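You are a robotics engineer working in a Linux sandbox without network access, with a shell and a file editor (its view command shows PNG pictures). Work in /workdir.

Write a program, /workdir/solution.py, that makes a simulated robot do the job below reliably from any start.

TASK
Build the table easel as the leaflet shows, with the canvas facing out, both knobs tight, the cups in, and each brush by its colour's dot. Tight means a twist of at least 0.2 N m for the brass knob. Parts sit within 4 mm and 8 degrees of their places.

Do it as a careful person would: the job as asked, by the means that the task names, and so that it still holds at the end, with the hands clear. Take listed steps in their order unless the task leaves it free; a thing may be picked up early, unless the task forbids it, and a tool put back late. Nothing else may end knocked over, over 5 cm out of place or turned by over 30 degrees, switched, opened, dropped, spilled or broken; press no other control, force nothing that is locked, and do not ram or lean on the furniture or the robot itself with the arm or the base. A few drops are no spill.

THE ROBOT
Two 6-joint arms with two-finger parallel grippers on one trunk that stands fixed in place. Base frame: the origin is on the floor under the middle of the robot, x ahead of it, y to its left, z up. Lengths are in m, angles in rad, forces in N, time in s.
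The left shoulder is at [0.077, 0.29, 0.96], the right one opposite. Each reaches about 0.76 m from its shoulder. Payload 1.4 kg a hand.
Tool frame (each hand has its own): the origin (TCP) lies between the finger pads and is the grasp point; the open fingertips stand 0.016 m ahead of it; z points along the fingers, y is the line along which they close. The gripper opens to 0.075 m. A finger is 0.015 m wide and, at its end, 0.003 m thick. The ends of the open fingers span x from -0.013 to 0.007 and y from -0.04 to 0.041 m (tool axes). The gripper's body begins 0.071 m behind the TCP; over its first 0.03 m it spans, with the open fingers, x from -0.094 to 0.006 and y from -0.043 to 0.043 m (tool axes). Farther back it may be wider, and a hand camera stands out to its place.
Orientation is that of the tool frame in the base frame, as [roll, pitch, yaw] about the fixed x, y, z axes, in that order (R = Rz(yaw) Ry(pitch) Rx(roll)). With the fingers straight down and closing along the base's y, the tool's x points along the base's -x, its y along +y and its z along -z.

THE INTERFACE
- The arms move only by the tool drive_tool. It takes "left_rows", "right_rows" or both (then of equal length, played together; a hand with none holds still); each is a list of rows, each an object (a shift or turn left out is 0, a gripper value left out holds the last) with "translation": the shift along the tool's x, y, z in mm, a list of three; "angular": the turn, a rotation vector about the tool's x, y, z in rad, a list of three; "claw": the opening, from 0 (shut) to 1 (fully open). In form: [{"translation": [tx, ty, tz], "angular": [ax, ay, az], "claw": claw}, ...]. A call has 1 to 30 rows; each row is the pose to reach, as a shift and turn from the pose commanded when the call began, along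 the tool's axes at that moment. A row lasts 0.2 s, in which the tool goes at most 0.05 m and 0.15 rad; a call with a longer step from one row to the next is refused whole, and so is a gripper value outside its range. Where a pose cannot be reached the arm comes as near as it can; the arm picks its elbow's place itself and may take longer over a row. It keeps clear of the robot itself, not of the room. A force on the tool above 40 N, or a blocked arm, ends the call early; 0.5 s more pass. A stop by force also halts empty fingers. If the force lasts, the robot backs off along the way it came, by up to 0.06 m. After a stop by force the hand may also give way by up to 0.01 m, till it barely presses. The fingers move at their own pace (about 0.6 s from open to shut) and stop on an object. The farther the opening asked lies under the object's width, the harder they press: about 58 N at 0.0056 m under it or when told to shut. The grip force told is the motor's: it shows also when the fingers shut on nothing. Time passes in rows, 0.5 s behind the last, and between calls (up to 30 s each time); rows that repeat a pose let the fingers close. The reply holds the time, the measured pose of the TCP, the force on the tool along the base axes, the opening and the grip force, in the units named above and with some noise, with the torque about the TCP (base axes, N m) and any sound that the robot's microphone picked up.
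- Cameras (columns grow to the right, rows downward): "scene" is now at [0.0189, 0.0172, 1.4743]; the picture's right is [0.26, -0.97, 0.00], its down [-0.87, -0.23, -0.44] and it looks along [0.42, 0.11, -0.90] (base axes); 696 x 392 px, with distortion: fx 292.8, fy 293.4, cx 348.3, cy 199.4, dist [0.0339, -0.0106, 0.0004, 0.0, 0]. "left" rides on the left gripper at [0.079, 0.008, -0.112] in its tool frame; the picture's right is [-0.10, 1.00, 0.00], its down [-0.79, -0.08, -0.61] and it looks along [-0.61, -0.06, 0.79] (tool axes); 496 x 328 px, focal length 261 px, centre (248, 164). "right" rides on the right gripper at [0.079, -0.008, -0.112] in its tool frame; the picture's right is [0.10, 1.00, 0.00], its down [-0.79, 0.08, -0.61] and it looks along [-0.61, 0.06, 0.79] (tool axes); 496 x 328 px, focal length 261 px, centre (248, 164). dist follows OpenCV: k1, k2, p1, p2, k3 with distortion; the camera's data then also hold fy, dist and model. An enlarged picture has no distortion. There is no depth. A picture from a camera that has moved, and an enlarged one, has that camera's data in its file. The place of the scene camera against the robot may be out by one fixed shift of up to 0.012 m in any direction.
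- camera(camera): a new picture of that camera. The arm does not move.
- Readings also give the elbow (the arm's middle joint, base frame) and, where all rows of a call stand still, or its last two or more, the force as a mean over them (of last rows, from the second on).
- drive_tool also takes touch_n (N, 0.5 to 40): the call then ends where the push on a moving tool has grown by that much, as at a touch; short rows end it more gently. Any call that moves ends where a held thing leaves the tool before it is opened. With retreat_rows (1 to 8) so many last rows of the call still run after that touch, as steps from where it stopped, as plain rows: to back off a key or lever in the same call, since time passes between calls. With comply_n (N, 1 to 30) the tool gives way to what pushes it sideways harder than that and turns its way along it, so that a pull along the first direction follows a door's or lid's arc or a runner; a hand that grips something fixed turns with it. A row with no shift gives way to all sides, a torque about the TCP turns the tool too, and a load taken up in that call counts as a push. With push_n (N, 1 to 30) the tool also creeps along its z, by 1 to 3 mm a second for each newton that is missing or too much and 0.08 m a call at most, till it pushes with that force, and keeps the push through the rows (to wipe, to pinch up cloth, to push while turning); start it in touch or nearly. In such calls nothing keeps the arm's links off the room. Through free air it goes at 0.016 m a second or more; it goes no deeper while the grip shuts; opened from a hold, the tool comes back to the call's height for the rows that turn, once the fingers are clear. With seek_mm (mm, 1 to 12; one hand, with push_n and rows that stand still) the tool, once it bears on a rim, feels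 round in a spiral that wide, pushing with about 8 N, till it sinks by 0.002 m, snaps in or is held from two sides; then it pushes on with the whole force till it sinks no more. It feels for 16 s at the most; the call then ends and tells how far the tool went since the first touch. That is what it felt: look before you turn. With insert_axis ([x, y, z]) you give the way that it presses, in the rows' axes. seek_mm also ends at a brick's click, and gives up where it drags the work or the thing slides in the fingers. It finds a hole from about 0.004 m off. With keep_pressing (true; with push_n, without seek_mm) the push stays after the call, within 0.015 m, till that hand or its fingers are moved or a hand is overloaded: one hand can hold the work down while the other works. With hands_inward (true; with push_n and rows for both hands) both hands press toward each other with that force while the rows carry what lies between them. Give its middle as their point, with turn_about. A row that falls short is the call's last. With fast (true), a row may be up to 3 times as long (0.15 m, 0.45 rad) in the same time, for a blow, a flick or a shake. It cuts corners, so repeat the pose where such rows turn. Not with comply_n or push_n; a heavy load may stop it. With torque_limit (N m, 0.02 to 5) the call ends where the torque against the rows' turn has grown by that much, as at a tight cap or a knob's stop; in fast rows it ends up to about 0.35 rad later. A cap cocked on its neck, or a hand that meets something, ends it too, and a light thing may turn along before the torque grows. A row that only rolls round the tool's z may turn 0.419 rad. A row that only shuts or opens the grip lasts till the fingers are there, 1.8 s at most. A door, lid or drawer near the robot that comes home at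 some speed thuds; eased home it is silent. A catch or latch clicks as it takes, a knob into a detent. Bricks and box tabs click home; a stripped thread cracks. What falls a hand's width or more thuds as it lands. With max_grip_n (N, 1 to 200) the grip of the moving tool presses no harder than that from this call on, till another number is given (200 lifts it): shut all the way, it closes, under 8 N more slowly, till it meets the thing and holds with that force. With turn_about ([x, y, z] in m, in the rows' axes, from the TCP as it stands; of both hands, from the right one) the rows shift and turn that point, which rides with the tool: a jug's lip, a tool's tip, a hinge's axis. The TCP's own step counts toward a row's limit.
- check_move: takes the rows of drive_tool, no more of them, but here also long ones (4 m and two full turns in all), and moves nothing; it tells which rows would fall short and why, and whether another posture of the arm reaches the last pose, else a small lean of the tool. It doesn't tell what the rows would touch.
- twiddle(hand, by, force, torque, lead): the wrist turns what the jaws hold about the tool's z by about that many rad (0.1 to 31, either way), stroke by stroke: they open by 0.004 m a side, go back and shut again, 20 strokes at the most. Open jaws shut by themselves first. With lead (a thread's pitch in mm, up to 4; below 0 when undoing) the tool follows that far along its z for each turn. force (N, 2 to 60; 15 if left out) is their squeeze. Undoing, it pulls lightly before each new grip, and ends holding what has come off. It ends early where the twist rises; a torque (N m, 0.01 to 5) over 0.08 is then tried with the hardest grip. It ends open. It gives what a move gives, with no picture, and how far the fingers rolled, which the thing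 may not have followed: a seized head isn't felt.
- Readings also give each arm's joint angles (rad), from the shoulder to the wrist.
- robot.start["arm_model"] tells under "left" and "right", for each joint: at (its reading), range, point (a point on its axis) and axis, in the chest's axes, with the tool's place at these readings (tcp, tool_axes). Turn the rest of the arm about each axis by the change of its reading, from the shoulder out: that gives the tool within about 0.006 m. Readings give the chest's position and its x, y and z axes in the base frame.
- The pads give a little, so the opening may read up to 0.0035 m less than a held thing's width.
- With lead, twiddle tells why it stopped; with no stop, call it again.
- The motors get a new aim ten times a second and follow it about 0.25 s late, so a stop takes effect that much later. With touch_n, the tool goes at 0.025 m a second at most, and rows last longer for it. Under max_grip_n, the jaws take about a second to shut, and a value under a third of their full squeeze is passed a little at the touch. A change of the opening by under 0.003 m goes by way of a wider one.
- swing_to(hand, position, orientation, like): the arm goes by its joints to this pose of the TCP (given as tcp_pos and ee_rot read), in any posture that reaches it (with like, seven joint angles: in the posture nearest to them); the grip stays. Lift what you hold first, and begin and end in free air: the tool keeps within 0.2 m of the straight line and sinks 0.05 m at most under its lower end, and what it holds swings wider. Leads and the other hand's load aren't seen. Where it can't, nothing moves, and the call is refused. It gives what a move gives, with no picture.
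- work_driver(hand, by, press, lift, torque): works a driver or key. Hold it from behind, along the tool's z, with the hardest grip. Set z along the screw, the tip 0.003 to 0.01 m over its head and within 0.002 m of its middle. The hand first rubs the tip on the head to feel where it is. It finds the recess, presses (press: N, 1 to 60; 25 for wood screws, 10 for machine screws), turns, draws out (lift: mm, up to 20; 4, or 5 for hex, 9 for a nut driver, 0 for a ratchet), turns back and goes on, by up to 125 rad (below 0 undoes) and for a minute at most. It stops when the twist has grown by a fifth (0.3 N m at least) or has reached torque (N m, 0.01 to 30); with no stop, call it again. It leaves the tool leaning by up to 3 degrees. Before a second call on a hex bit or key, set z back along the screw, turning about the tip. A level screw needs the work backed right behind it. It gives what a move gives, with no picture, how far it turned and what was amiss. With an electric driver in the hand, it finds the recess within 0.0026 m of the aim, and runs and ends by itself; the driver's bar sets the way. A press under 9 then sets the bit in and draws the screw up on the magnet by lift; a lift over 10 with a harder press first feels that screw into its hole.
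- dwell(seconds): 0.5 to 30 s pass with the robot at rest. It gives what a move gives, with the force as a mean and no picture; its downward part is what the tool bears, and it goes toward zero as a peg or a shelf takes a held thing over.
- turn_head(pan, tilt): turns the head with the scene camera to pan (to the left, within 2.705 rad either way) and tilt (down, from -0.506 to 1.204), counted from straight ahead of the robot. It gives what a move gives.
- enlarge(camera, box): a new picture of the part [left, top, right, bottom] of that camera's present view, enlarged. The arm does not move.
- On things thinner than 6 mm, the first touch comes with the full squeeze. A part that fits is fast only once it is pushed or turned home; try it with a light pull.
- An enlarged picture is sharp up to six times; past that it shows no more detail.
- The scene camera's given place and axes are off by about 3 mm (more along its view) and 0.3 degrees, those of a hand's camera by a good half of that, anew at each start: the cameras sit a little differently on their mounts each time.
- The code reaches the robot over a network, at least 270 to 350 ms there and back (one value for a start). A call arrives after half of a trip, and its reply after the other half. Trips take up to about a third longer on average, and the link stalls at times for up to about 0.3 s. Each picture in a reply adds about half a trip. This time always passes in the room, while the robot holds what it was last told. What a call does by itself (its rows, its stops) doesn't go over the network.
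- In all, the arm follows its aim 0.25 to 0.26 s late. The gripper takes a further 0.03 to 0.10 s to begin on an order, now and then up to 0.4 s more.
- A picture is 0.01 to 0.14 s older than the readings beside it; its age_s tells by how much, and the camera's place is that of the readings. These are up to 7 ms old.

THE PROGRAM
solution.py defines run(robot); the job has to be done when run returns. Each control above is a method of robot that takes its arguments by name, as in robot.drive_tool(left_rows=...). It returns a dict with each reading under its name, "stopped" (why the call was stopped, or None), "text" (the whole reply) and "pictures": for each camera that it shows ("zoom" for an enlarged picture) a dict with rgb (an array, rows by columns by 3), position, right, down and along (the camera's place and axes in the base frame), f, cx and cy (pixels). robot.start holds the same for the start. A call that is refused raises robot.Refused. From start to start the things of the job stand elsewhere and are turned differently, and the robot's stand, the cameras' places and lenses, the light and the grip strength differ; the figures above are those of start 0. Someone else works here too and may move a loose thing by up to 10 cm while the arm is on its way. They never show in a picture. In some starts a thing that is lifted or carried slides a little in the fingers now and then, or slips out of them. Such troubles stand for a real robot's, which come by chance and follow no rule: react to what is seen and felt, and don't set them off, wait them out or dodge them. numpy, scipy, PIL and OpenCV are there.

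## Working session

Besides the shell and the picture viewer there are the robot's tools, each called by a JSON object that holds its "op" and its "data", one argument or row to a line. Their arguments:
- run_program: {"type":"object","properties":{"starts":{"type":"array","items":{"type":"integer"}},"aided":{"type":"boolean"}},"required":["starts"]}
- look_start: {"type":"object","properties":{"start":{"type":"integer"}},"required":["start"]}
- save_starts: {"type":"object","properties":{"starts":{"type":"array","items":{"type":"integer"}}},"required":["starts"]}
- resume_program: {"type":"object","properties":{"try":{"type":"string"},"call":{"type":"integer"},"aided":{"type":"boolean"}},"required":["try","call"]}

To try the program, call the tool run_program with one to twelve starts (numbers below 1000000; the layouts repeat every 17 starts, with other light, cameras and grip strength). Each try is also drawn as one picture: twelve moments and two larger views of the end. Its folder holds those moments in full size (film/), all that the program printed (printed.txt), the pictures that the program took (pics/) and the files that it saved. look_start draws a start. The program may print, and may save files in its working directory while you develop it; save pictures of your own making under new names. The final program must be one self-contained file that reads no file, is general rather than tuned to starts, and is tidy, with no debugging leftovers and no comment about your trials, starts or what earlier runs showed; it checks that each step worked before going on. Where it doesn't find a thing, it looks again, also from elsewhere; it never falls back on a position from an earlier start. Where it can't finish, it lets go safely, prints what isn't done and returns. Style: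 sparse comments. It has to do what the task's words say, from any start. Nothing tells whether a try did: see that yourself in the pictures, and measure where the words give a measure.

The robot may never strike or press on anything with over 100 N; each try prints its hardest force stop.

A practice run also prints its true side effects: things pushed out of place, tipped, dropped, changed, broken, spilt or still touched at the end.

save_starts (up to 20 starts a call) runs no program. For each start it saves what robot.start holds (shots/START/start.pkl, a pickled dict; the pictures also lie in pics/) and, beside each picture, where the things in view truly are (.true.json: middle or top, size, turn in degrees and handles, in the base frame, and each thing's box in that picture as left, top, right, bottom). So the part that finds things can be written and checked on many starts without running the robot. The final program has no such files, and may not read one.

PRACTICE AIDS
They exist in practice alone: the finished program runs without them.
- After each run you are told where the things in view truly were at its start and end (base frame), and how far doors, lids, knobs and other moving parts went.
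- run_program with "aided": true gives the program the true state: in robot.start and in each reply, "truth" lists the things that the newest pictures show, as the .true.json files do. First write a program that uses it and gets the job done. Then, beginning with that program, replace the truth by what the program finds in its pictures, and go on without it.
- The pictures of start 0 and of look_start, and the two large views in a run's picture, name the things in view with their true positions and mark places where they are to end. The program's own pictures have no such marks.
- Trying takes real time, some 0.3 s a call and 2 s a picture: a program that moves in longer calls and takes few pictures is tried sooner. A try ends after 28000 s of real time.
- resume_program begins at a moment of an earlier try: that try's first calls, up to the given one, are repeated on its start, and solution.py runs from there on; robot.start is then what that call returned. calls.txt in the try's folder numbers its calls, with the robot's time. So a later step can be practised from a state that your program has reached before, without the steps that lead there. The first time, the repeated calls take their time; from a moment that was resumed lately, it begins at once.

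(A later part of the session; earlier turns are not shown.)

```bash
cd /workdir && cat src/i_hand.py
```

```text
from h_plan import *  #dev


# ---------------------------------------------------------------- handling a part

class Handler(Planner):
    def approach(self, thing, arm, G, jaws, offset):
        """Brings the open fingers round a part, guided by the hand's camera."""
        self.park(self.other(arm))
        self.travel(arm, shifted(thing.T @ G, offset), jaws)
        for share in (1, 0.6, 0.6):
            if share < 1:
                arm.glide([shifted(thing.T @ G, offset * share)])
            before = inv(arm.H) @ thing.T @ G
            thing.blur(spread((1.5, 1.5, 0.3), (0.005, 0.005, 0.02)))
            seen = self.look([arm.picture()], thing, 0.6)
            if not (seen or self.confirm(thing, self.head) or (seen is None and share < 1)):
                if not thing.fitted:
                    thing.forget()
                raise Setback('it is not where it was')
            if norm(gap(inv(arm.H) @ thing.T @ G, before)[:3]) < 2.5 * MM:
                break
        arm.reach([shifted(thing.T @ G, offset * share) for share in (0.6, 0.3, 0)])

    def seize(self, plan):
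        thing, arm, G = plan.thing, plan.arm, plan.turn @ plan.grasp.G
        self.approach(thing, arm, G, *plan.approach)
        x, _, z, _, turn, _ = gap(inv(thing.T @ G) @ arm.H, np.eye(4))
        arm.set_jaws(0)
        note('gripped', arm.width / MM, plan.grasp.width / MM, arm.grip, arm.force)  #dev
        if abs(arm.width - plan.grasp.width + MM) > (4 if thing.kind in BARS else 2) * MM:
            arm.set_jaws(plan.approach[0])
            arm.glide([shifted(arm.H, plan.approach[1])], 0.008)
            if not thing.fitted:
                thing.forget()
            raise Setback('the grasp missed')
        thing.put(inv(plan.grasp.G @ pose([x, 0, z], rot(EY * turn))), spread((1.5, 0.6, 1.5), (0.015, 0.05, 0.015)), arm)

    def lift(self, plan):
        arm, low = plan.arm, plan.arm.H
        high = shifted(low, EZ * 0.035)
        for _ in range(2):
            arm.glide([high], 0.006)
            note('  lift', gap(arm.H, high) / MM)  #dev
            if arm.H[2, 3] > high[2, 3] - 0.011:
                return
            arm.glide([nudged(low, np.append(rot(EZ * k)[0] * 3 + EZ * 3 * k, EZ * 30 * math.sin(k)) * MM) for k in range(14)])
        arm.glide([low], 0.006)
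        self.let_go(plan)
        raise Setback('it is stuck')

    def watch(self, thing, spot, loose=1.0):
        """Measures a held part against the easel with all cameras that see it."""
        views = [thing.arm.picture(), self.head.picture([spot, thing.middle], max(thing.shape.high[1], 0.03))]
        if not self.other(thing.arm).parked:
            views.append(self.other(thing.arm).picture(spot, 0.065))
        thing.blur(spread((0.3, 0.15, 0.3), (0.004, 0.008, 0.004)) * loose ** 2)
        if self.look(views, thing) is False:
            thing.blur(spread((6, 1, 6), (0.08, 0.2, 0.08)))
            if self.follow(thing, views, 5000) is False:
                raise Setback('it is not seen in the hand')

    def rub(self, plan, marks, radii=0.0, forces=0.0, wiggle=0.0, bias=np.zeros(6)):
        """Takes the held part along its way, circling and wiggling so that it does not catch."""
        thing, arm, seat, aims = plan.thing, plan.arm, plan.seat, []
        axes = swing(EZ, seat.axis())
        rows = np.column_stack(np.broadcast_arrays(marks, radii, forces, wiggle))
        for k, (d, radius, force, sway) in enumerate([*rows, rows[-1] * [1, 0, 1, 0]]):
            shift = axes @ rot(EZ * 1.1 * k)[:, 0] * radius * MM
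            turn = axes @ [0.5 * math.sin(0.9 * k), 0.5 * math.cos(0.9 * k), math.sin(0.55 * k)] * sway * DEG
            T = nudged(seat.short(d) @ plan.twin, bias + np.append(shift, turn))
            aims.append(arm.command(T @ inv(thing.place), axes[:, 2] * force, T[:3, 3]))
        arm.play(aims, 0.02)
        note('  rub', d, force, 'left', seat.left(thing), self.astray(plan) / MM, 'F', arm.force, 'lag', arm.lag / MM)  #dev
        return seat.left(thing)

    def astray(self, plan):
        return gap(plan.thing.T, plan.seat.short(plan.seat.left(plan.thing)) @ plan.twin)

    def relax(self, plan, force):
        arm = plan.arm
        arm.play([arm.command(arm.H, plan.seat.axis() * force, plan.thing.T[:3, 3], moving=False)] * 2, 0.015)
        note('  relax', plan.seat.left(plan.thing), self.astray(plan) / MM, 'F', arm.force, 'lag', arm.lag / MM)  #dev

    def tool(self, plan, d):
        return plan.seat.short(d) @ plan.twin @ inv(plan.thing.place)

    def deliver(self, plan):
        self.park(self.other(plan.arm))
        self.look([plan.arm.picture()], plan.thing)
        self.travel(plan.arm, self.tool(plan, plan.seat.depth + 16))
        self.size_up(plan)
        (self.insert if plan.seat.forces else self.lower)(plan)

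    def size_up(self, plan):
        """Finds out just how the held part stands to its place, if need be with the other hand's camera."""
        thing, arm, seat, watcher = plan.thing, plan.arm, plan.seat, self.other(plan.arm)
        mouth = seat.short(seat.depth)[:3, 3]
        self.watch(thing, mouth, 3)
        for _ in range(2 if seat.forces else 0):
            rates = swing(EZ, seat.axis())[:, :2].T @ thing.rates()[:3]
            doubt = math.sqrt(np.linalg.eigvalsh(rates @ self.belief.cov @ rates.T).max())
            note('  doubt', doubt / MM)  #dev
            busy = arm.body(arm.joints(self.tool(plan, 0)), 0.04)
            unlike = None if watcher.parked else watcher.camera[:3, 3]
            if doubt < (1.8 if thing.kind in BARS else 0.8) * MM or not self.view_from_hand(watcher, mouth, busy, unlike):
                break
            self.look([watcher.picture()], thing)
            self.look([watcher.picture(mouth, 0.065)], thing)

    def press_on(self, plan, until, forces):
        """Works the part along its way, harder each time that it gets no farther."""
        seat, stride, forces = plan.seat, 4, list(forces)
        left = seat.left(plan.thing)
        while forces and left > until:
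            guided = left < min(seat.depth - 7, seat.snug)
            count = max(12, int(stride / 2.5))
            marks = np.linspace(left - 1, max(left - stride, seat.stop - 3), count)
            bias = self.astray(plan) * guided * 0.7
            gain = left - self.rub(plan, marks, 1, np.linspace(0.3, 3, count).clip(0, 1) * forces[0], seat.wiggle, bias)
            left, stride = left - gain, np.clip(4 + 2 * gain, 4, 50)
            if gain < 1.5:
                forces.pop(0)
        return left

    def insert(self, plan):
        thing, arm, seat, pushes = plan.thing, plan.arm, plan.seat, 0
        for attempt, radius in enumerate((1.5, 2.5, 1.5, 4, 2.5, 1.5)):
            entered = seat.engages(thing)
            if not entered:
                if attempt in (2, 4):
                    arm.glide([self.tool(plan, seat.depth + 8)], 0.008)
                    self.size_up(plan)
                arm.reach([self.tool(plan, seat.depth + 5)])
                self.watch(thing, thing.T[:3, 3])
                note('  hover', seat.left(thing), self.astray(plan) / MM)  #dev
                self.rub(plan, np.linspace(seat.depth + 3, seat.depth - 5, 12), radius, np.linspace(-1, 1, 12).clip(0))
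                entered = self.press_on(plan, seat.caught - 2.5, (2, 4)) < seat.caught
            if entered:
                self.press_on(plan, seat.stop or -3, np.array(seat.forces) + 2 * min(pushes, 2))
                pushes += 1
            self.relax(plan, 0.7)
            arm.unsettle(6)
            self.watch(thing, thing.T[:3, 3], 2)
            note('  in?', entered, seat.left(thing), self.astray(plan) / MM)  #dev
            if seat.has(thing, seat.stop + 2.2, 7, 10):
                return
        raise Setback('it does not go in')

    def lower(self, plan):
        self.rub(plan, np.linspace(30, -1, 20), np.linspace(1.5, 0, 20), np.linspace(-2, 0.7, 20).clip(0))
        self.relax(plan, 0.4)

    def back_off(self, arm, thing):
        _, jaws, offset = self.way_out(arm, arm.H, arm.width, self.obstacles(arm, thing), True)
        arm.set_jaws(jaws)
        arm.glide([shifted(arm.H, offset)], 0.008)

    def let_go(self, plan):
        thing = plan.thing
        if plan.arm.width > 3 * MM:
            thing.put(thing.T, spread((1.2, 1.2, 2), 0.025), about=thing.T[:3, 3])
        else:
            thing.forget()
        self.back_off(plan.arm, thing)

    def move(self, plan):
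        """Carries out a plan. After a setback the part is put back, if it is still in the hand."""
        thing, arm = plan.thing, plan.arm
        self.seize(plan)
        racked = thing.kind in SLOTS and thing.T[2, 2] > 0.9
        origin = Seat(lying(thing.T).short, 18, (2,) if racked else (), 1.5)
        try:
            if plan.seat.engages(thing):
                plan.twin = plan.seat.twin(thing)
                self.insert(plan)
            else:
                self.lift(plan)
                self.deliver(plan)
        except Setback:
            arm.rest()
            if arm.held and arm.width > 3 * MM and not plan.seat.engages(thing):
                plan.seat, plan.twin = origin, np.eye(4)
                self.deliver(plan)
            raise
        finally:
            if arm.held:
                self.let_go(plan)
        views = [arm.picture(), self.head.picture(apply(thing.T, thing.shape.points))]
        if self.look(views, thing) is False:
            thing.blur(spread(5, 0.1))
            if not self.follow(thing, views, 5000):
                thing.forget()
                raise Setback('it did not stay')
        note('RESULT', thing.kind, gap(thing.T, plan.seat.short(0) @ plan.twin) / MM)  #dev

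    def draw_board(self, distance):
        """Draws the board toward the robot by the base, which bears on its stops."""
        start, back = self.base.T, self.kit[:3, 0]
        seat = Seat(lambda d: shifted(start, back * (d - distance) * MM), distance, range(5, 22), snug=-9)
        plan = self.plan([self.base], [seat])
        self.seize(plan)
        try:
            self.press_on(plan, 2, seat.forces)
            self.relax(plan, 0.0)
        finally:
            nearer = np.append(back * (distance - seat.left(self.base)) * MM, np.zeros(3))
            self.head.correct(nearer)
            for arm in self.arms:
                arm.correct(np.outer(np.arange(8) == 6, nearer))
            self.base.put(start, spread((0.6, 0.6, 0.05), (0, 0, 0.004)))
            self.back_off(plan.arm, self.base)

    def widest_sweep(self, knob):
        """The arm, its grasp and the headings (degrees, rising) through which it can turn a knob."""
        options = []
        for arm, tilt in itertools.product(self.arms, range(30, 66, 5)):
            G, obstacles = Grasp((4, 0, 9.5), 0, tilt, 25.8, dip=6.8).G, self.obstacles(arm, knob)

            def free(yaw):
                q = arm.joints(knob.T @ spin(EZ, yaw) @ G)
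                return arm.slack(q) > 0.11 and self.room(arm, q, 0.038, obstacles, 0.002) > -MM

            for ok, run in itertools.groupby(range(-147, 148, 7), free):
                yaws = sorted(sorted(run, key=lambda yaw: abs(yaw + 20 * arm.side))[:20])
                if ok and len(yaws) > 5:
                    far = norm(knob.T[:3, 3] - arm.chain.shoulder)
                    options.append((abs(tilt - 45) / 4 - len(yaws) + 10 * far, arm, G, yaws))
        if not options:
            raise Setback('it cannot be turned')
        return min(options, key=lambda option: option[0])[1:]

    def tighten(self, knob, post):
        """Screws a knob down in strokes, till it sits on the rail and has twice in a row withstood the twist."""
        def height():
            return apply(inv(post.T), knob.T[:3, 3])[2] / MM - RAIL_TOP

        def square_up(sunk=0.0):
            R = swing(EZ, post.T[:3, 2]) @ self.kit[:3, :3]
            knob.put(pose(knob.T[:3, 3] - R[:, 2] * sunk * MM, R), spread(0.5, 0.01))

        def tools(yaws):
            return [knob.T @ spin(EZ, yaw) @ G for yaw in yaws]

        square_up()
        arm, G, yaws = self.widest_sweep(knob)
        now, firm = yaws[len(yaws) // 2], 0
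        note('SWEEP', arm.name, G[:3, 2] * 10, yaws[0], yaws[-1])  #dev
        self.approach(knob, arm, spin(EZ, now) @ G, 0.04, unit(EZ - tools([now])[0][:3, 2]) * 0.04)
        try:
            for stroke in range(int(360 * (THREAD + 6) / np.ptp(yaws))):
                arm.reach(tools([yaw for yaw in yaws if yaw >= now]), 2 * MM)
                arm.set_jaws(0)
                held, twist, now = abs(arm.width - 0.025) < 2 * MM, 0.0, yaws[-1]
                if held:
                    aims = [arm.command(H, -1.2 * EZ, knob.T[:3, 3]) for H in tools(yaws[::-1])]
                    stopped = arm.send(arm.rows(aims, 0.02), torque_limit=TIGHT)
                    twist = TIGHT if stopped and 'torque' in stopped else arm.torque[2] - 0.05
                    now = min(yaws, key=lambda yaw: norm(gap(arm.H, tools([yaw])[0])[3:]))
                    square_up(np.clip(height(), 0, (yaws[-1] - now) / 360))
                note(' stroke', stroke, held, 'now', now, 'twist', twist, 'T', arm.torque * 10, 'w', arm.width / MM, arm.grip, 'height', height())  #dev
                held = held and arm.width > 0.02
                arm.set_jaws(0.038)
                if twist > TIGHT / 2 or stroke % 3 == 2 or not held:
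                    knob.blur(spread(0.5 if held else 3, 0.01))
                    if self.look([arm.picture()], knob) is False and self.confirm(knob, self.head) is False:
                        raise Setback('it is not seen on its stud')
                    square_up()
                if not held:
                    raise Setback('the fingers came off it')
                firm = firm + 1 if twist >= TIGHT and height() < 1.8 else 0
                if firm == 2:
                    return
            raise Setback('it does not come tight')
        finally:
            self.back_off(arm, knob)
```

```bash
cd /workdir && cat src/g_world.py
```

```text
from f_robot import *  #dev


# ---------------------------------------------------------------- finding and following the parts

PARTS = ('canvas', 'ledge', 'clamp', 'rail', *BRUSH_COLOURS, 'upright', 'upright', 'brace',
         'cup', 'cup', 'knob', 'knob', 'peg', 'peg')
RESTS = {  # the ways in which a part can lie, as turns about its y; the usual ones come first
    'canvas': ([0], [90]), 'ledge': ([0], [-90, 90, 164]), 'clamp': ([9.4, 0], [-90, 90, 180]),
    'rail': ([0], [90]), 'brace': ([0], [90]), 'upright': ([0], [90]), 'peg': ([90], [0]),
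    'cup': ([0], [90, 180]), 'knob': ([0], [90, 180]), **{colour: ([0], [90]) for colour in BRUSH_COLOURS}}

SLOTS = {  # where the racks hold parts upright
    'upright': [(0, -190), (70, -190)], 'canvas': [(80, -325)],
    **{colour: [(5, y) for y in (-255, -300, -345, -390)] for colour in BRUSH_COLOURS}}


def resting(kind, degrees):
    """A part's pose on the plane z = 0, its middle over the origin."""
    T = spin(EY, degrees)
    X = apply(T, SHAPES[kind].points)
    return shifted(T, -np.array([*(X.min(0) + X.max(0))[:2] / 2, X[:, 2].min()]))


class World:
    def __init__(self, robot):
        self.robot, self.belief = robot, Belief()
        self.head = Head(robot, self.belief)
        self.arms = [Arm(robot, name, self.belief) for name in ('left', 'right')]
        self.things = [Thing(kind, self.belief) for kind in ('base', *PARTS)]
        self.base, self.kit = self.things[0], None
        self.base.fitted = True
        self.rng, self.mishaps = np.random.default_rng(0), []

    def known(self):
        return [t for t in self.things if t.place is not None]

    def other(self, arm):
        return self.arms[arm is self.arms[0]]

    def blockers(self, eye, but=None):
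        """What hides things from an eye: that which stands in the room, and that which rides with it."""
        room = [(s, self.kit, -0.3 * MM) for s in PROPS + RACKS if s is not but]
        room += [(t.shape, t.T, (-0.3 if t is self.base else 0.3) * MM) for t in self.known() if t is not but and t.arm is not eye]
        riders = [(t.shape, t.T, 1.5 * MM) for t in self.known() if t is not but and t.arm is eye]
        for arm in self.arms:
            body = arm.body(arm.q, arm.width)
            fingers = [(f.shape, f.T, 1.2 * MM) for f in arm.fingers if f is not but]
            if arm is eye:
                riders += fingers + [(PALM, arm.H, 3 * MM)]
            else:
                room += fingers + [(s, T, 4 * MM) for s, T in body[:4]]
        return room, [(s, inv(eye.camera) @ T, grow) for s, T, grow in riders]

    def weigh(self, views, things, fixtures=(), tries=1500):
        """Fits things, and the cameras along with them, to the views."""
        owners = list(dict.fromkeys(v.eye for v in views)) + things
        L, gain = self.belief.whiten(np.vstack([o.rates() for o in owners]))
        rows = dict(zip(owners, L.reshape(-1, 6, len(L))))
        sights = []
        for v in views:
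            sights += [Sight(v, t.shape, t.T, rows[t], rows[v.eye], *self.blockers(v.eye, t), t) for t in things]
            sights += [Sight(v, s, self.kit, 0 * L[:6], rows[v.eye], *self.blockers(v.eye, s)) for s in fixtures]
        fit = Fit(sights, tries)
        fit.gain = gain
        return fit

    def in_view(self, view, shape, T):
        middle = apply(T, shape.middle)
        depth = (middle - view.T[:3, 3]) @ view.T[:3, 2]
        if depth < shape.radius:
            return depth > -shape.radius
        return view.inside(view.project(middle), -1.3 * shape.radius / depth * view.f)

    def orient(self, view, but=()):
        """Places a camera by the board and the well known parts; parts that are not where they were get doubted."""
        marks = [t for t in self.known() if not t.arm and t not in but and t.doubt() < 1.5 * MM
                 and self.in_view(view, t.shape, t.T)]
        fixtures = [s for s in PROPS + RACKS if self.in_view(view, s, self.kit)] + [MAT]
        for tries in (1500, 6000):
            fit = self.weigh([view], marks, fixtures, tries)
            before = view.T  #dev
            if fit.count < 40 or fit.match > 0.5:
                break
            if view.eye is not self.head and tries == 1500:
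                view.eye.unsettle(25)
        if fit.count < 40 or fit.match < 0.5:
            note('orient FAILED' if fit.count >= 40 else '  orient none', view.eye.name, fit.count, fit.match)  #dev
            return False
        self.belief.learn(fit)
        note('  orient', view.eye.name, fit.count, fit.match, fit.x @ fit.x, gap(view.T, before) / MM)  #dev
        for s in fit.sights:
            if s.thing and len(s.match) > 25 and s.match.mean() < 0.35:
                note('doubt', s.thing.kind, len(s.match), s.match.mean())  #dev
                s.thing.blur(spread(2, 0.03))
        self.balance(view)
        return True

    def balance(self, view):
        grid = itertools.product(np.linspace(MAT.low[0], MAT.high[0], 22)[1:-1], np.linspace(-0.4, 0.4, 60), [0])
        X = apply(self.kit, list(grid))
        X = X[Sight(view, MAT, self.kit, None, None, *self.blockers(view.eye)).shown(X, view.T)]
        if len(X) > 200:
            view.eye.gains = MAT_COLOUR / np.median(view.rgb[view.pixels(view.project(X))], axis=0)

    def follow(self, thing, views, tries=1500, least=0.5):
        """Refines a part's pose. True if it was seen, False if it is not there, None if it is out of sight."""
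        views = [v for v in views if self.in_view(v, thing.shape, thing.T)]
        if not views:
            return None
        fit = self.weigh(views, [thing], tries=tries)
        before = thing.T  #dev
        if fit.count < 16:
            return None
        seen = fit.match > least + 2 / fit.count + fit.x @ fit.x / 150 and fit.colour() > 0.3
        if seen:
            self.belief.learn(fit)
        note('  follow' if seen else 'follow FAILED', thing.kind, *[f'{s.view.eye.name[0]}{len(s.match)}:{s.match.sum() / max(len(s.match), 1):.2f}/{getattr(s, "b", 0):.1f}' for s in fit.sights], 'col', fit.colour(), 'x2', fit.x @ fit.x, gap(thing.T, before) / MM)  #dev
        return bool(seen)

    def look(self, views, thing=None, least=0.5):
        """Takes in new views. Tells whether the given part was seen in them."""
        for view in views:
            self.orient(view, [thing])
        seen = self.follow(thing, views, least=least) if thing else None
        for other in self.known():
            if other is not thing and not other.arm and other.doubt() > 1.5 * MM:
                self.follow(other, views, 500)
        for view in views:  #dev
            keep_view(self, view)  #dev
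        check(self, thing, len(views))  #dev
        return seen

    def find_kit(self, view):
        """Finds the green mat and fits the board's outlines to the picture."""
        hsv = cv2.cvtColor(cv2.GaussianBlur(view.rgb.astype(np.float32), (0, 0), 1.2), cv2.COLOR_RGB2HSV)
        best = None
        for hues in ((62, 172), (100, 200), (48, 120)):
            mask = cv2.morphologyEx(cv2.inRange(hsv, (hues[0], 0.08, 50), (hues[1], 0.34, 220)),
                                    cv2.MORPH_OPEN, np.ones((3, 3)))
            _, labels, stats, _ = cv2.connectedComponentsWithStats(mask)
            for label in np.flatnonzero(stats[1:, cv2.CC_STAT_AREA] > 3000) + 1:
                eye = view.T[:3, 3]
                flat = view.on_level(np.argwhere(labels == label)[:, ::-1], eye[2] - 1) - eye
                a, b, c, _ = cv2.boxPoints(cv2.minAreaRect(flat[:, :2].astype(np.float32)))
                short, long = sorted((a - b, c - b), key=norm)
                middle = eye + np.array([*(a + c) / 2, -1]) * (MAT.high[1] - MAT.low[1]) / norm(long)
                for turn in (0, math.pi):
                    kit = pose(middle, rot(EZ * (heading(short) + turn))) @ pose(-EX * MAT.middle[0])
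                    moves = np.diag([0.015, 0.015, 0.015, 0, 0, 0.03])
                    fit = Fit([Sight(view, s, kit, moves, 0 * moves) for s in [MAT, self.base.shape] + RACKS], 4000)
                    if best is None or fit.match > best[0]:
                        best = fit.match, nudged(kit, moves @ fit.x)
            if best and best[0] > 0.55:
                note('kit', best[0], best[1][:3, 3] / MM, heading(best[1][:3, 0]) / DEG)  #dev
                self.kit = best[1]
                self.base.put(self.kit, spread((0.3, 0.3, 0.05), (0, 0, 0.002)))
                self.balance(view)
                return True
        return False

    def likely_poses(self, thing, view, rests):
        """Poses on the table at which the part's outline and colour fit a view, the best first."""
        shape, eye = thing.shape, view.T[:3, 3]
        paint = shape.paints[0]
        mask = view.painted(paint).astype(np.uint8)
        lookalikes = [(t.shape, t.T) for t in self.known() if paint in t.shape.paints or t.kind == 'canvas']
        for s, T in lookalikes:
            for corners in s.corners:
                if ((apply(T, corners) - eye) @ view.T[:3, 2]).min() > 0.03:
                    cv2.fillConvexPoly(mask, cv2.convexHull(view.project(apply(T, corners)).astype(np.int32)), 0)
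        near = cv2.blur(mask.astype(np.float32), (int(0.012 * view.f / (eye[2] - self.kit[2, 3])) + 1,) * 2) > 0.15
        grid = np.stack(np.meshgrid(np.arange(-0.3, 0.24, 0.003), np.arange(-0.62, 0.66, 0.003), [0.0]), -1)
        grid = apply(self.kit, grid.reshape(-1, 3))
        found, still = [], np.zeros((6, 1))
        for degrees in rests:
            rest = resting(thing.kind, degrees)
            heart = apply(rest, shape.spots[shape.paints == paint, :3].mean(0))
            rest = shifted(rest, -heart * [1, 1, 0])
            uv = view.project(grid + EZ * heart[2])
            places = grid[view.inside(uv) & near[view.pixels(uv)]]
            cells, members = np.unique((places[:, :2] / 0.12).round(), axis=0, return_inverse=True)
            reach = np.linalg.norm(apply(rest, shape.points)[:, :2], axis=1).max()
            turns = 1 if thing.kind in ROUND and degrees != 90 else 4 * int(np.clip(reach / 0.004, 4, 18))
            for cell, yaw in itertools.product(range(len(cells)), np.arange(turns) * 360 / turns):
                here, lie = places[members.ravel() == cell], pose(R=self.kit[:3, :3]) @ spin(EZ, yaw) @ rest
                scale = view.f / norm(here.mean(0) - eye)
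                sight = Sight(view, shape, shifted(lie, here.mean(0)), still, still)
                sight.prepare(np.zeros(1), shape.radius * scale / 6)
                if len(sight.X) > 15:
                    v, u = view.pixels(view.project(sight.X + (here - here.mean(0))[:, None]))
                    score = (1 / (1 + (view.distances()[way_of(sight.normal), v, u] / (0.002 * scale)) ** 2)).mean(1)
                    found += [(score[k], shifted(lie, here[k])) for k in np.argsort(-score)[:12:3]]
        chosen = []
        for score, T in sorted(found, key=lambda f: -f[0])[:400]:
            if score > 0.4 and len(chosen) < 10 and all(
                    norm(apply(T, shape.middle) - apply(U, shape.middle)) > 0.008 or norm(gap(T, U)[3:]) > 0.6 for U in chosen):
                chosen.append(T)
        return [self.set_down(thing, T, eye) for T in chosen]

    def set_down(self, thing, T, eye):
        """Slides a pose along the line of sight onto the lowest level at which the part has room."""
        racked = T[2, 2] > 0.9 and thing.shape.high[2] > 0.09
        below = [(s, self.kit) for s in [MAT] + ([] if racked else [self.base.shape] + PROPS + RACKS)]
        ray = apply(T, thing.shape.middle) - eye
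        foot = apply(T, thing.shape.points)[:, 2].min() - self.kit[2, 3]
        for level in (-MAT_THICK, 0, REST_HEIGHT + thing.shape.low[2] / MM, REST_HEIGHT, 19, BASE_TOP):
            lower = shifted(T, ray * (level * MM - foot) / ray[2])
            if clearance([(thing.shape, shifted(lower, EZ * up)) for up in (0, 0.005, 0.01)], below, 0) > -2 * MM:
                break
        return lower

    def best_pose(self, thing, poses, view):
        """Fits the part from each pose; gives the poses that are borne out, the best first."""
        fits = []
        for T in poses:
            self.suppose(thing, T)
            fit = self.weigh([view], [thing], tries=400)
            T = nudged(T, fit.sights[0].moves @ fit.x)
            others = [(t.shape, t.T) for t in self.known()[1:] if t is not thing] + [(LEAFLET, self.kit)]
            if fit.count > 15 and fit.evidence() > 0 and clearance([(thing.shape, T)], others, 0) > -4 * MM:
                fits.append((fit.evidence(), T))
        thing.place = None
        return [T for _, T in sorted(fits, key=lambda f: -f[0])]

    def suppose(self, thing, T):
        lean = min(0.2, 0.004 / thing.shape.radius)
        thing.put(T, spread(3, np.array([lean, lean, 0.12])))

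    def confirm(self, thing, eye):
        close = eye.picture(apply(thing.T, thing.shape.points))
        seen = self.follow(thing, [close], least=0.55)
        keep_view(self, close)  #dev
        return seen

    def find_at(self, thing, views, poses):
        """Looks for a part at some given poses, as in its rack."""
        taken, fits = [t.middle for t in self.known() if t is not thing], []
        for T in poses:
            thing.put(T, spread(1, 0.015))
            shown = [v for v in views if self.in_view(v, thing.shape, T)]
            if shown and all(norm(thing.middle - middle) > 0.012 for middle in taken):
                fit = self.weigh(shown, [thing], tries=300)
                if fit.count > 15 and fit.match > 0.5 and fit.colour() > 0.5:
                    fits.append((fit.evidence(), T))
        for _, T in sorted(fits, key=lambda f: -f[0])[:2]:
            thing.put(T, spread(1, 0.015))
            if self.confirm(thing, views[0].eye):
                return True
        thing.forget()
        return False

    def find(self, thing, views, hints=()):
        """Looks for a part all over the views, and confirms it in an enlarged picture."""
        if self.find_at(thing, views, [self.kit @ at_mm(*slot) for slot in SLOTS.get(thing.kind, ())] + list(hints)):
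            return True
        for rests in RESTS[thing.kind]:
            for view in views:
                poses = self.best_pose(thing, self.likely_poses(thing, view, rests), view)
                for _ in range(2):
                    if not poses:
                        break
                    middle = apply(poses[0], thing.shape.middle)
                    close = view.eye.picture(apply(poses[0], thing.shape.points))
                    here = [norm(apply(T, thing.shape.middle) - middle) < 0.02 for T in poses]
                    for T in self.best_pose(thing, itertools.compress(poses, here), close)[:1]:
                        self.suppose(thing, T)
                        if self.follow(thing, [close]):
                            keep_view(self, close)  #dev
                            return True
                    thing.place = None
                    poses = [T for T, done in zip(poses, here) if not done]
        return False

    def keep_up(self):
        """Looks from above whether board, easel or loose parts have moved. Gives the parts that are gone."""
        robot = [(self.head.block, self.head.camera[:3, 3])] + [(arm.mount_block, arm.chain.shoulder) for arm in self.arms]
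        easel = [(t.block, t.T[:3, 3]) for t in self.known() if t.fitted]
        view = self.head.picture(apply(self.kit, [*MAT.points, (0, 0, 0.25)]), 0.02)
        for members, seen in ((robot, lambda: self.orient(view, self.things)), (easel, lambda: self.follow(self.base, [view]))):
            for shift in (0.4, 6, 30):
                self.belief.jolt(members, self.kit[:3, 3], spread((shift, shift, 0), (0, 0, shift / 300)))
                if seen() is not False:
                    break
        for thing in self.known()[1:]:
            thing.blur(spread(0.15, 0.003))
        self.look([view])
        gone = []
        for thing in self.known():
            if not thing.fitted and self.in_view(view, thing.shape, thing.T):
                fit = self.weigh([view], [thing], tries=0)
                if fit.count > 8 and (fit.match < 0.5 or fit.colour() < 0.4):
                    note('suspect', thing.kind, fit.count, fit.match, fit.colour())  #dev
                    thing.blur(spread(2, 0.04))
                    if self.confirm(thing, self.head) is False:
                        thing.forget()
                        gone.append(thing)
        return gone

    def overviews(self):
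        """Three enlarged pictures that cover the table round the mat."""
        views = []
        for y in (-0.33, 0.35, 0.0):
            corners = [(x, y + dy, z) for x, z in ((-0.25, 0), (0.1, 0.2)) for dy in (-0.22, 0.22)]
            views.append(self.head.picture(apply(self.kit, corners), 0.0))
            self.orient(views[-1])
        return views
```

```bash
cd /workdir && cat src/e_vision.py src/j_job.py
```

```text
from d_models import *  #dev


# ---------------------------------------------------------------- pictures and edge fitting

GAMMA = 2.0
LINEAR = (255 * (np.arange(256) / 255) ** GAMMA).astype(np.float32)
MIX = np.array([[0.3, 0.5, 0.2], [0.8, -0.8, 0], [0.25, 0.25, -0.5]], np.float32)


PAINTS = {  # hue, saturation and value, once the mat has been balanced to MAT_COLOUR
    'pink': ((312, 359), (0.22, 1), (50, 999)), 'teal': ((166, 196), (0.35, 1), (30, 999)),
    'walnut': ((0, 48), (0.17, 0.62), (15, 128)), 'white': ((0, 360), (0, 0.14), (105, 999)),
    'brass': ((35, 68), (0.55, 1), (35, 200)), 'wood': ((24, 44), (0.26, 0.63), (55, 999)),
    'red': ((-14, 17), (0.5, 1), (50, 999)), 'yellow': ((46, 66), (0.55, 1), (85, 999)),
    'green': ((75, 128), (0.4, 1), (40, 999)), 'blue': ((198, 240), (0.35, 1), (45, 999))}
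MAT_COLOUR = np.array([105, 130, 115])


class View:
    """A picture without distortion. It is placed where its eye is now believed to be."""

    def __init__(self, picture, eye):
        self.eye, self.rgb = eye, np.ascontiguousarray(picture['rgb'], np.uint8)
        self.f, self.c = picture['f'], np.array([picture['cx'], picture['cy']]) - 0.5
        if picture.get('dist') is not None:
            K = np.array([[self.f, 0, self.c[0]], [0, picture.get('fy', self.f), self.c[1]], [0, 0, 1]])
            square = np.array([[self.f, 0, self.c[0]], [0, self.f, self.c[1]], [0, 0, 1]])
            self.rgb = cv2.undistort(self.rgb, K, np.array(picture['dist'], float), None, square)
        u, _, vt = np.linalg.svd(np.array([picture['right'], picture['down'], picture['along']], float).T)
        self.told = pose(picture['position'], u @ vt)
        self.size = np.array(self.rgb.shape[1::-1])
        self._tones = self._distances = self._hsv = None

    @property
    def T(self):
        return self.eye.camera

    def project(self, X, T=None):
        P = apply(inv(self.T if T is None else T), X)
        return P[..., :2] / np.maximum(P[..., 2:], 1e-3) * self.f + self.c

    def inside(self, uv, margin=3):
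        return ((uv > margin) & (uv < self.size - 1 - margin)).all(-1)

    def ray(self, uv):
        uv = (np.asarray(uv, float) - self.c) / self.f
        return unit(np.concatenate([uv, np.ones_like(uv[..., :1])], -1) @ self.T[:3, :3].T)

    def on_level(self, uv, z):
        ray = self.ray(uv)
        return self.T[:3, 3] + ray * (z - self.T[2, 3]) / np.minimum(ray[..., 2:], -1e-3)

    def painted(self, paint):
        if self._hsv is None:
            balanced = cv2.GaussianBlur((self.rgb * self.eye.gains).astype(np.float32), (0, 0), 0.8)
            self._hsv = cv2.cvtColor(balanced, cv2.COLOR_RGB2HSV)
        (h0, h1), (s0, s1), (v0, v1) = PAINTS[paint]
        h, s, v = np.moveaxis(self._hsv, 2, 0)
        return ((h - h0) % 360 <= h1 - h0) & (s >= s0) & (s <= s1) & (v >= v0) & (v <= v1)

    def pixels(self, uv):
        u, v = np.moveaxis(np.clip(uv + 0.5, 0, self.size - 1).astype(np.int32), -1, 0)
        return v, u

    def tones(self):
        """Brightness and two colour differences, in linear light."""
        if self._tones is None:
            self._tones = cv2.transform(cv2.GaussianBlur(LINEAR[self.rgb], (0, 0), 0.7), MIX)
        return self._tones

    def distances(self):
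        """For eight directions, each pixel's distance from the nearest edge that runs that way."""
        if self._distances is None:
            tones = cv2.transform(cv2.GaussianBlur(self.rgb.astype(np.float32), (0, 0), 1.0), MIX)
            gx, gy = cv2.Sobel(tones, -1, 1, 0), cv2.Sobel(tones, -1, 0, 1)
            best = (gx * gx + gy * gy).argmax(2)[..., None]
            scale = 1000 / (tones[..., 0] + 50)
            gx, gy = (np.take_along_axis(g, best, 2)[..., 0] * scale for g in (gx, gy))
            edge = cv2.Canny(gx.astype(np.int16), gy.astype(np.int16), 130, 220, L2gradient=True) > 0
            way = np.arctan2(gy, gx) / math.pi * 8
            maps = [edge & (np.abs((way - k + 4) % 8 - 4) < 0.95) for k in range(8)]
            self._distances = np.stack([cv2.distanceTransform((~m).astype(np.uint8), cv2.DIST_L2, 3) for m in maps])
            self._distances[:, [0, -1], :] = self._distances[:, :, [0, -1]] = 99
            np.minimum(self._distances, 99, out=self._distances)
        return self._distances

    def crossings(self, uv, normal, reach):
        """Along each normal: the offsets of the edges met and their strengths (0 to 1)."""
        d = np.arange(-reach - 2, reach + 3, dtype=np.float32)
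        line = 0
        for t in (-1.5, 0, 1.5):
            p = uv + t * normal[:, ::-1] * [1, -1]
            xy = (p[:, None] + d[None, :, None] * normal[:, None]).astype(np.float32)
            line = line + cv2.remap(self.tones(), xy, None, cv2.INTER_LINEAR, borderMode=cv2.BORDER_REPLICATE) / 3
        g = np.linalg.norm(line[:, 2:] - line[:, :-2], axis=2)
        a, b, c = g[:, :-2], g[:, 1:-1], g[:, 2:]
        peak = (b > a) & (b >= c)
        offset = d[2:-2] + np.where(peak, (c - a) / np.maximum(2 * (2 * b - a - c), 1e-6), 0)
        level = (np.maximum(line[:, 2:-2, 0], 0.5) / 255) ** (1 / GAMMA)
        contrast = (b / (GAMMA * level ** (GAMMA - 1) * (255 * level + 50) * 0.07)) ** 3
        return offset, peak * contrast / (1 + contrast)


def unhidden(eye, X, blockers):
    keep = np.ones(len(X), bool)
    for shape, T, grow in blockers:
        if keep.any():
            back = inv(T)
            keep[keep] = ~shape.hides(apply(back, eye), apply(back, X[keep]), grow)
    return keep


def in_the_way(eye, middle, radius, blockers):
    """Those blockers that may stand between the eye and a ball."""
    if not blockers:
        return []
    offsets = np.array([apply(T, s.middle) for s, T, _ in blockers]) - eye
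    ray = middle - eye
    along = np.clip(offsets @ ray / (ray @ ray), 0, 1)
    apart = np.linalg.norm(offsets - along[:, None] * ray, axis=1) - along * radius
    return [b for b, d in zip(blockers, apart) if d < b[0].radius + 0.015]


def way_of(normal):
    return np.round(np.arctan2(normal[:, 1], normal[:, 0]) / math.pi * 8).astype(int) % 8


class Sight:
    """A shape in a view. The unknowns x (unit normal beforehand) nudge it by moves @ x, the camera by sways @ x.
    Riders are blockers that are given in the camera's frame."""

    def __init__(self, view, shape, T, moves, sways, blockers=(), riders=(), thing=None):
        self.view, self.shape, self.T, self.moves, self.sways = view, shape, T, moves, sways
        self.blockers = in_the_way(view.T[:3, 3], apply(T, shape.middle), shape.radius, blockers)
        self.riders, self.thing = riders, thing

    def shown(self, X, C):
        keep = self.view.inside(self.view.project(X, C)) & ((X - C[:3, 3]) @ C[:3, 2] > 0.03)
        keep[keep] = unhidden(C[:3, 3], X[keep], [(s, C @ T, grow) for s, T, grow in self.riders] + self.blockers)
        return keep

    def colours(self, x):
        """For each painted spot in sight, whether the picture has its colour."""
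        C, T = nudged(self.view.T, self.sways @ x), nudged(self.T, self.moves @ x)
        eye = apply(inv(T), C[:3, 3])
        X, normal = self.shape.spots[:, :3], self.shape.spots[:, 3:]
        keep = ((unit(eye - X) * normal).sum(1) > 0.4) & ~self.shape.hides(eye, X, -0.3 * MM)
        keep &= self.shown(apply(T, X), C)
        X, paints = apply(T, X[keep]), self.shape.paints[keep]
        hits = [self.view.painted(p)[self.view.pixels(self.view.project(X[paints == p], C))] for p in set(paints)]
        return np.concatenate(hits + [[]])

    def prepare(self, x, step):
        view = self.view
        C, T = nudged(view.T, self.sways @ x), nudged(self.T, self.moves @ x)
        eye = C[:3, 3]
        X, tangent, index = self.shape.sample(apply(inv(T), eye), step / view.f)
        X, tangent = apply(T, X), tangent @ T[:3, :3].T
        keep = self.shown(X, C)
        self.X, tangent, self.index = X[keep], tangent[keep] @ C[:3, :3], index[keep]
        P = (self.X - eye) @ C[:3, :3]
        flat = P[:, :2] / P[:, 2:]
        self.uv = flat * view.f + view.c
        self.normal = unit(tangent[:, :2] - flat * tangent[:, 2:])[:, ::-1] * [1, -1]
        faces = self.shape.edges[self.index]
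        outward = unit(faces[:, 6:9] + faces[:, 9:12]) @ T[:3, :3].T * np.hypot(0.15 * MM, 0.3 * P[:, 2:] / view.f)
        rates, self.swell = [], 0
        for k in (0, 1):
            g = (C[:3, k] - flat[:, k:k + 1] * C[:3, 2]) * view.f / P[:, 2:]
            self.swell = self.swell + (g * outward).sum(1) * self.normal[:, k]
            rates.append(np.hstack([g, np.cross(self.X - T[:3, 3], g)]) @ self.moves
                         - np.hstack([g, np.cross(self.X - eye, g)]) @ self.sways)
        self.rates = np.stack(rates, 1)
        self.J = (self.rates * self.normal[:, :, None]).sum(1)
        sight = apply(inv(T), eye) - faces[:, :3]
        bevel = (np.minimum((faces[:, 6:9] * sight).sum(1), (faces[:, 9:12] * sight).sum(1)) > 0) & (faces[:, 13] >= 0)
        shared = np.bincount(self.index)[self.index] * np.where(bevel, 0.8, 0.03)
        self.trust = 1 / (0.8 + len(P) / 150 + shared)


def search(sights, x, rng, tries=1500):
    """Coarse search for the unknowns, by annealed sampling on the edge maps. Gives distinct candidates."""
    for s in sights:
        s.prepare(x, 5)
    total = sum(len(s.uv) for s in sights)
    if total < 6:
        return [x]
    stride = total // 260 + 1
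    parts = []
    for s in sights:
        if len(s.uv):
            way = way_of(s.normal[::stride])
            parts.append((s.view, s.uv[::stride].astype(np.float32), s.rates[::stride].astype(np.float32), way))
    count = sum(len(p[1]) for p in parts)
    J = np.vstack([s.J for s in sights])
    gains, basis = np.linalg.eigh(J.T @ J / len(J))
    gains = np.sqrt(np.maximum(gains, 1e-9))

    def score(xs, width):
        hits = 0
        for view, uv, rates, way in parts:
            d = (xs - x).T.astype(np.float32)
            u = np.clip(uv[:, :1] + rates[:, 0] @ d + 0.5, 0, view.size[0] - 1).astype(np.int32)
            v = np.clip(uv[:, 1:] + rates[:, 1] @ d + 0.5, 0, view.size[1] - 1).astype(np.int32)
            hits = hits + (1 / (1 + (view.distances()[way[:, None], v, u] / width) ** 2)).sum(0)
        return hits / count - 0.004 * (xs * xs).sum(1)

    width = float(np.clip(gains.max() / 4, 2, 9))
    xs = x + (rng.normal(size=(tries, len(x))) * np.where(gains > width / 2, 1.3, 0.3)) @ basis.T
    xs[0] = x
    while True:
        xs = xs[np.argsort(-score(xs, width))[:300]]
        seen = (xs @ basis) * gains
        chosen, free = [], np.ones(len(xs), bool)
        while free.any() and len(chosen) < 12:
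            chosen.append(int(free.argmax()))
            free &= np.linalg.norm(seen - seen[chosen[-1]], axis=1) > max(width * 0.7, 2)
        xs = xs[chosen]
        if width < 1.6:
            return list(xs[:3])
        steps = rng.normal(size=(len(xs), 50, len(x))) * np.minimum(0.35 * width / gains, 0.6)
        steps[:, 0] = 0
        xs = (xs[:, None] + steps @ basis.T).reshape(-1, len(x))
        width *= 0.75


def refine(sights, x, widths=(3.0, 1.5, 0.9), step=4):
    """Robust least squares on the edges near the outline. Gives x, its covariance and a score.
    In each sight the shape may look a little swollen or shrunk."""
    n, score = len(x), 0.0
    x = np.append(x, np.zeros(len(sights)))
    H = np.eye(len(x))
    for width in widths:
        found = []
        for s, own in zip(sights, np.eye(len(sights))):
            s.prepare(x[:n], step)
            s.match = np.zeros(len(s.uv))
            if len(s.uv):
                found.append((s, np.hstack([s.J, np.outer(s.swell, own)]),
                              *s.view.crossings(s.uv, s.normal, int(2.5 * width + 2))))
        if not found:
            break
        J, offset, strength = (np.vstack([f[k] for f in found]) for k in (1, 2, 3))
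        trust = np.concatenate([s.trust for s, *_ in found])
        start = x * (np.arange(len(x)) < n)
        for w in (width, width, 0.8 * width, 0.7 * width):
            miss = offset - (J @ (x - start))[:, None]
            like = strength * np.exp(-0.5 * (miss / w) ** 2)
            share = like / (like.sum(1, keepdims=True) + 0.15)
            H = np.eye(len(x)) + (J.T * (share.sum(1) * trust)) @ J
            x = x + np.linalg.solve(H, J.T @ ((share * miss).sum(1) * trust) - x)
        match = (np.minimum(2 * strength, 1) * np.exp(-0.5 * (offset - (J @ (x - start))[:, None]) ** 2)).max(1)
        score = match.mean() - 0.004 * x @ x
        for s, b in zip(sights, x[n:]):  #dev
            s.b = b  #dev
        for s, *_ in found:
            s.match, match = match[:len(s.J)], match[len(s.J):]
    return x[:n], np.linalg.inv(H)[:n, :n], score


class Fit:
    """The unknowns that best explain some sights; match is the share of the outline that lies on edges."""

    def __init__(self, sights, tries=1500):
        x = np.zeros(sights[0].moves.shape[1])
        if tries:
            starts = search(sights, x, np.random.default_rng(0), tries)
            x = max((refine(sights, s, (2.5, 1.2), 7) for s in starts), key=lambda r: r[2])[0]
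        self.x, self.cov, _ = refine(sights, x, (1.5, 0.9) if tries else (3.0, 1.5, 0.9))
        self.sights = sights
        match = np.concatenate([s.match for s in sights])
        self.count, self.match = len(match), match.sum() / max(len(match), 1)

    def colour(self):
        hits = np.concatenate([s.colours(self.x) for s in self.sights])
        return (hits.sum() + 1.5) / (len(hits) + 2)

    def evidence(self):
        return self.count * (self.match - 0.45 - 0.5 * (1 - self.colour()) ** 2) - self.x @ self.x
from i_hand import *  #dev


# ---------------------------------------------------------------- the job

class Job(Handler):
    def survey(self):
        for arm in self.arms:
            arm.swing_to(self.parking(arm))
            arm.parked = True
        for pan, tilt in ((0.1, 1.0), (0.5, 0.9), (-0.4, 0.9), (0.0, 0.7)):
            if self.find_kit(self.head.turn(pan, tilt)):
                break
        else:
            raise Setback('the board with the base was not found')
        views = self.overviews()
        for thing in self.things[1:]:
            self.find(thing, views[1::-1] + views[2:] if thing.kind in BARS else views)
        self.brush_holes = self.read_dots()
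        for arm in self.arms:
            self.carry_out('a first look', lambda: self.calibrate(arm))

    def calibrate(self, arm):
        """Learns how an arm and its camera truly stand, from its fingers and two views of the board."""
        for x, y, z, yaw, tilt in ((-0.2, 0.3, 0.25, 0.0, 0.15), (-0.17, 0.38, 0.16, -0.5, 0.35)):
            place = apply(self.kit, [x, y * arm.side, z])
            place[0] = max(place[0], 0.29)
            self.travel(arm, pose(place, tool_axes(yaw * arm.side, tilt)), OPENING)
            view = arm.picture()
            fit = self.weigh([view], arm.fingers)
            self.belief.learn(fit)
            note('fingers', fit.count, fit.match, arm.errors[7] / MM)  #dev
            self.look([view])
        self.park(arm)
        return True

    def read_dots(self):
        """For each colour, the hole that has its dot."""
        dots = apply(self.base.T, np.array([(DOT_X, y, BASE_TOP) for _, y in BRUSH_HOLES]) * MM)
        view = self.head.picture(dots)
        self.orient(view)
        rgb = np.median(view.rgb[view.pixels(view.project(dots[:, None] + circle(12) * 2 * MM))], axis=1) * self.head.gains
        hues = cv2.cvtColor(rgb[None].astype(np.float32), cv2.COLOR_RGB2HSV)[0, :, 0]
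        order = min(itertools.permutations(BRUSH_COLOURS),
                    key=lambda colours: norm(wrap((hues - [np.mean(PAINTS[c][0]) for c in colours]) * DEG)))
        note('dots', hues, order)  #dev
        return dict(zip(order, BRUSH_HOLES))

    def seek(self, things, hints=(), needed=False):
        """Looks for parts from above; for a needed one also with the hands' cameras, all round the board."""
        for arm in self.arms:
            self.park(arm)
        views = self.overviews()
        if any([self.find(thing, views, hints) for thing in things]) or not needed:
            return
        for x, y in itertools.product((-0.12, 0.06), (-0.12, 0.12, -0.3, 0.3, -0.5, 0.5)):
            arm = self.arms[y < 0]
            self.park(self.other(arm))
            if self.view_from_hand(arm, apply(self.kit, [x, y, 0.03]), distances=(0.3, 0.36), dips=(45, 55, 65, 80)):
                view = arm.picture()
                self.look([view])
                if any(self.find(thing, [view], hints) for thing in things):
                    return
        raise Setback('it was not found')

    # Where the parts belong

    def nearest(self, kind, y):
        fitted = [t for t in self.things if t.kind == kind and t.fitted]
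        return min(fitted, key=lambda t: norm(t.T[:3, 3] - apply(self.base.T, EY * y * MM)))

    def across(self, z):
        """The frame midway between the uprights, z mm above their feet."""
        a, b = (apply(self.nearest('upright', y).T, EZ * z * MM) for y in POSTS)
        return pose((a + b) / 2, rot(EZ * (heading(a - b) - math.pi / 2)))

    def hole_seats(self, x, y, depth):
        return [Seat(lambda d: self.base.T @ at_mm(x, y, BASE_TOP - depth + d), depth, (3, 6, 9), 2.5)]

    def peg_seats(self, y):
        def short(d):
            T = self.nearest('upright', y).T
            T = T @ spin(EZ, 180 * (T[:3, 0] @ self.kit[:3, 0] < 0))
            return T @ at_mm(-7 - d, 0, PEG_HOLE) @ spin(EY, 90)
        seat = Seat(short, 28, (3, 5), 2.5)
        return [seat, seat.stretch(seat.start, 14, 2.4)]

    def bar_seats(self, z):
        """Over the thin studs a bar may lean toward the robot, which lets the arm reach farther."""
        def leaning(most):
            def short(d):
                lean = np.interp(z + d, (175, 195, 212), (0, min(most, 5), most)) * np.clip(d / 15, 0, 1)
                return self.across(z + d + 6) @ spin(EY, -lean) @ at_mm(z=-6)
            return Seat(short, STUD_TIP - z, (1, 2, 4), 1.0, most / 15, 183 - z)
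        return [leaning(most) for most in (0, 8, 15)]

    def canvas_seats(self):
        def leaning(most):
            def short(d):
                return self.across(LEDGE_AT + 11.8 + d) @ at_mm(-14.8) @ spin(EY, -np.interp(d, (0, 12), (most / 3, most)))
            return Seat(short, 11.8, (1,), 0.5, most / 10, -9)
        return [leaning(most) for most in (3, 7, 11)]

    def knob_seats(self, y, start=RAIL_TOP + THREAD):
        return [Seat(lambda d: self.nearest('upright', y).T @ at_mm(z=start + d), STUD_TIP - start, (1,), 1.0)]

    # The steps

    def steps(self):
        """The leaflet's steps, each a name and an action that tells whether the step is done."""
        def fit(name, kind, seats, *where):
            return name, lambda: self.fit(kind, seats(*where))

        def tighten(y):
            self.keep_up()
            knob = self.nearest('knob', y)
            self.tighten(knob, self.nearest('upright', y))
            knob.seats = self.knob_seats(y, RAIL_TOP)
            return True

        sides = list(zip(('left ', 'right '), POSTS, CUP_HOLES))
        return [
            ('board within reach', self.bring_near),
            *[fit(side + 'upright', 'upright', self.hole_seats, 0, y, MORTISE_DEPTH) for side, y, _ in sides],
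            fit('brace', 'brace', self.bar_seats, MORTISE_DEPTH),
            *[fit(side + 'peg', 'peg', self.peg_seats, y) for side, y, _ in sides],
            fit('ledge', 'ledge', self.bar_seats, LEDGE_AT),
            fit('canvas', 'canvas', self.canvas_seats),
            fit('clamp', 'clamp', self.bar_seats, LEDGE_AT + 111.6),
            fit('top rail', 'rail', self.bar_seats, SHOULDER),
            *[step for side, y, _ in sides for step in (
                fit(side + 'knob', 'knob', self.knob_seats, y), (side + 'knob tight', lambda y=y: tighten(y)))],
            *[fit(side + 'cup', 'cup', self.hole_seats, *hole, WELL_DEPTH) for side, _, hole in sides],
            *[fit(colour + ' brush', colour, lambda c: self.hole_seats(*self.brush_holes[c], WELL_DEPTH), colour)
              for colour in BRUSH_COLOURS],
            ('last look', self.inspect)]

    def bring_near(self):
        """Draws a far board a little nearer, once no part lies in its way."""
        distance = np.mean([(inv(arm.mount) @ self.kit)[0, 3] for arm in self.arms])
        note('distance', distance / MM)  #dev
        if distance < 0.548:
            return True
        self.keep_up()
        missing = [t for t in self.things if t.place is None]
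        if missing:
            self.seek(missing)
        outlines = {t: apply(inv(self.kit) @ t.T, t.shape.points)[:, :2] for t in self.known()}
        off_mat = [t for t, X in outlines.items() if MAT.outside(X, 2).max() > 8 * MM]
        for thing in off_mat:
            if MAT.outside(outlines[thing] + [0.06, 0], 2).min() < 5 * MM:
                spots = [seat for seat, in self.stages(thing) if abs(seat.short(0)[2, 2] - thing.T[2, 2]) < 0.5]
                spots.sort(key=lambda seat: seat.cost + 3 * norm(seat.short(0)[:3, 3] - thing.middle))
                self.move(self.plan([thing], spots[:12]))
                return False
        try:
            self.draw_board(min(42, (distance - 0.52) / MM))
        finally:
            self.keep_up()
            for thing in off_mat:
                thing.forget()
            self.seek(off_mat)
        return True

    def fit(self, kind, seats):
        """Makes one move with a part of that kind. True once one is home."""
        def loose():
            return [t for t in self.known() if t.kind == kind and not t.fitted]

        gone = self.keep_up()
        if gone and loose():
            self.seek(gone)
        missing = [t for t in self.things if t.kind == kind and t.place is None]
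        if missing:
            self.seek(missing, [seats[0].short(d) for d in np.arange(0, seats[0].depth, 4)], not loose())
        if not any(seats[0].has(thing) for thing in loose()):
            begun = [t for t in loose() if seats[0].engages(t)]
            rest = [seat.stretch(seat.left(t), 0) for t in begun for seat in seats]
            plan = self.plan(begun or loose(), rest or seats)
            note('PLAN', plan.arm.name, plan.cost, plan.grasp.G[:3, 3] / MM, 'z', (plan.seat.short(0) @ plan.twin @ plan.grasp.G)[:3, 2] * 10, 'jaws', plan.approach[0] / MM, 'seat', plan.seat.cost, plan.seat.stop if plan.seat.forces else 'STAGE')  #dev
            self.mishaps.append(plan)
            self.move(plan)
            self.mishaps.pop()
        for thing in loose():
            if seats[0].has(thing):
                thing.fitted, thing.seats, self.mishaps = True, seats, []
                return True
        return False

    def inspect(self):
        """Looks over the finished easel. A cup or brush that is no longer home is put back."""
        for arm in self.arms:
            self.park(arm)
        self.keep_up()
        view = self.head.picture(np.vstack([apply(t.T, t.shape.points) for t in self.things if t.fitted]), 0.01)
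        self.orient(view)
        for thing in self.things[1:]:
            if thing.fitted:
                thing.blur(spread(0.7, 0.01))
                if self.follow(thing, [view]) is not False or self.confirm(thing, self.head) is not False:
                    if thing.seats[0].has(thing, 4, 4, 8):
                        continue
            note('AMISS', thing.kind)  #dev
            if thing.kind not in ('cup', *BRUSH_COLOURS):
                print('The %s does not look right.' % thing.kind)
                continue
            if thing.fitted:
                thing.fitted = False
                thing.forget()
            if not self.fit(thing.kind, thing.seats):
                return False
        return True

    def carry_out(self, name, action):
        for _ in range(8):
            try:
                if action():
                    return True
            except (Setback, self.robot.Refused) as trouble:
                print('%s: %s' % (name, trouble))
                note('SETBACK', name, trouble)  #dev
        return False

    def withdraw(self):
        for arm in self.arms:
            self.carry_out('hands clear', lambda: self.park(arm) or True)


def run(robot):
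    job = Job(robot)
    steps = job.steps()
    try:
        job.survey()
        while steps and job.carry_out(*steps[0]):
            steps.pop(0)
        job.withdraw()
    except (Setback, robot.Refused) as trouble:
        print(trouble)
    print('Not done: ' + ', '.join(name for name, _ in steps) if steps else 'The easel is built.')
```

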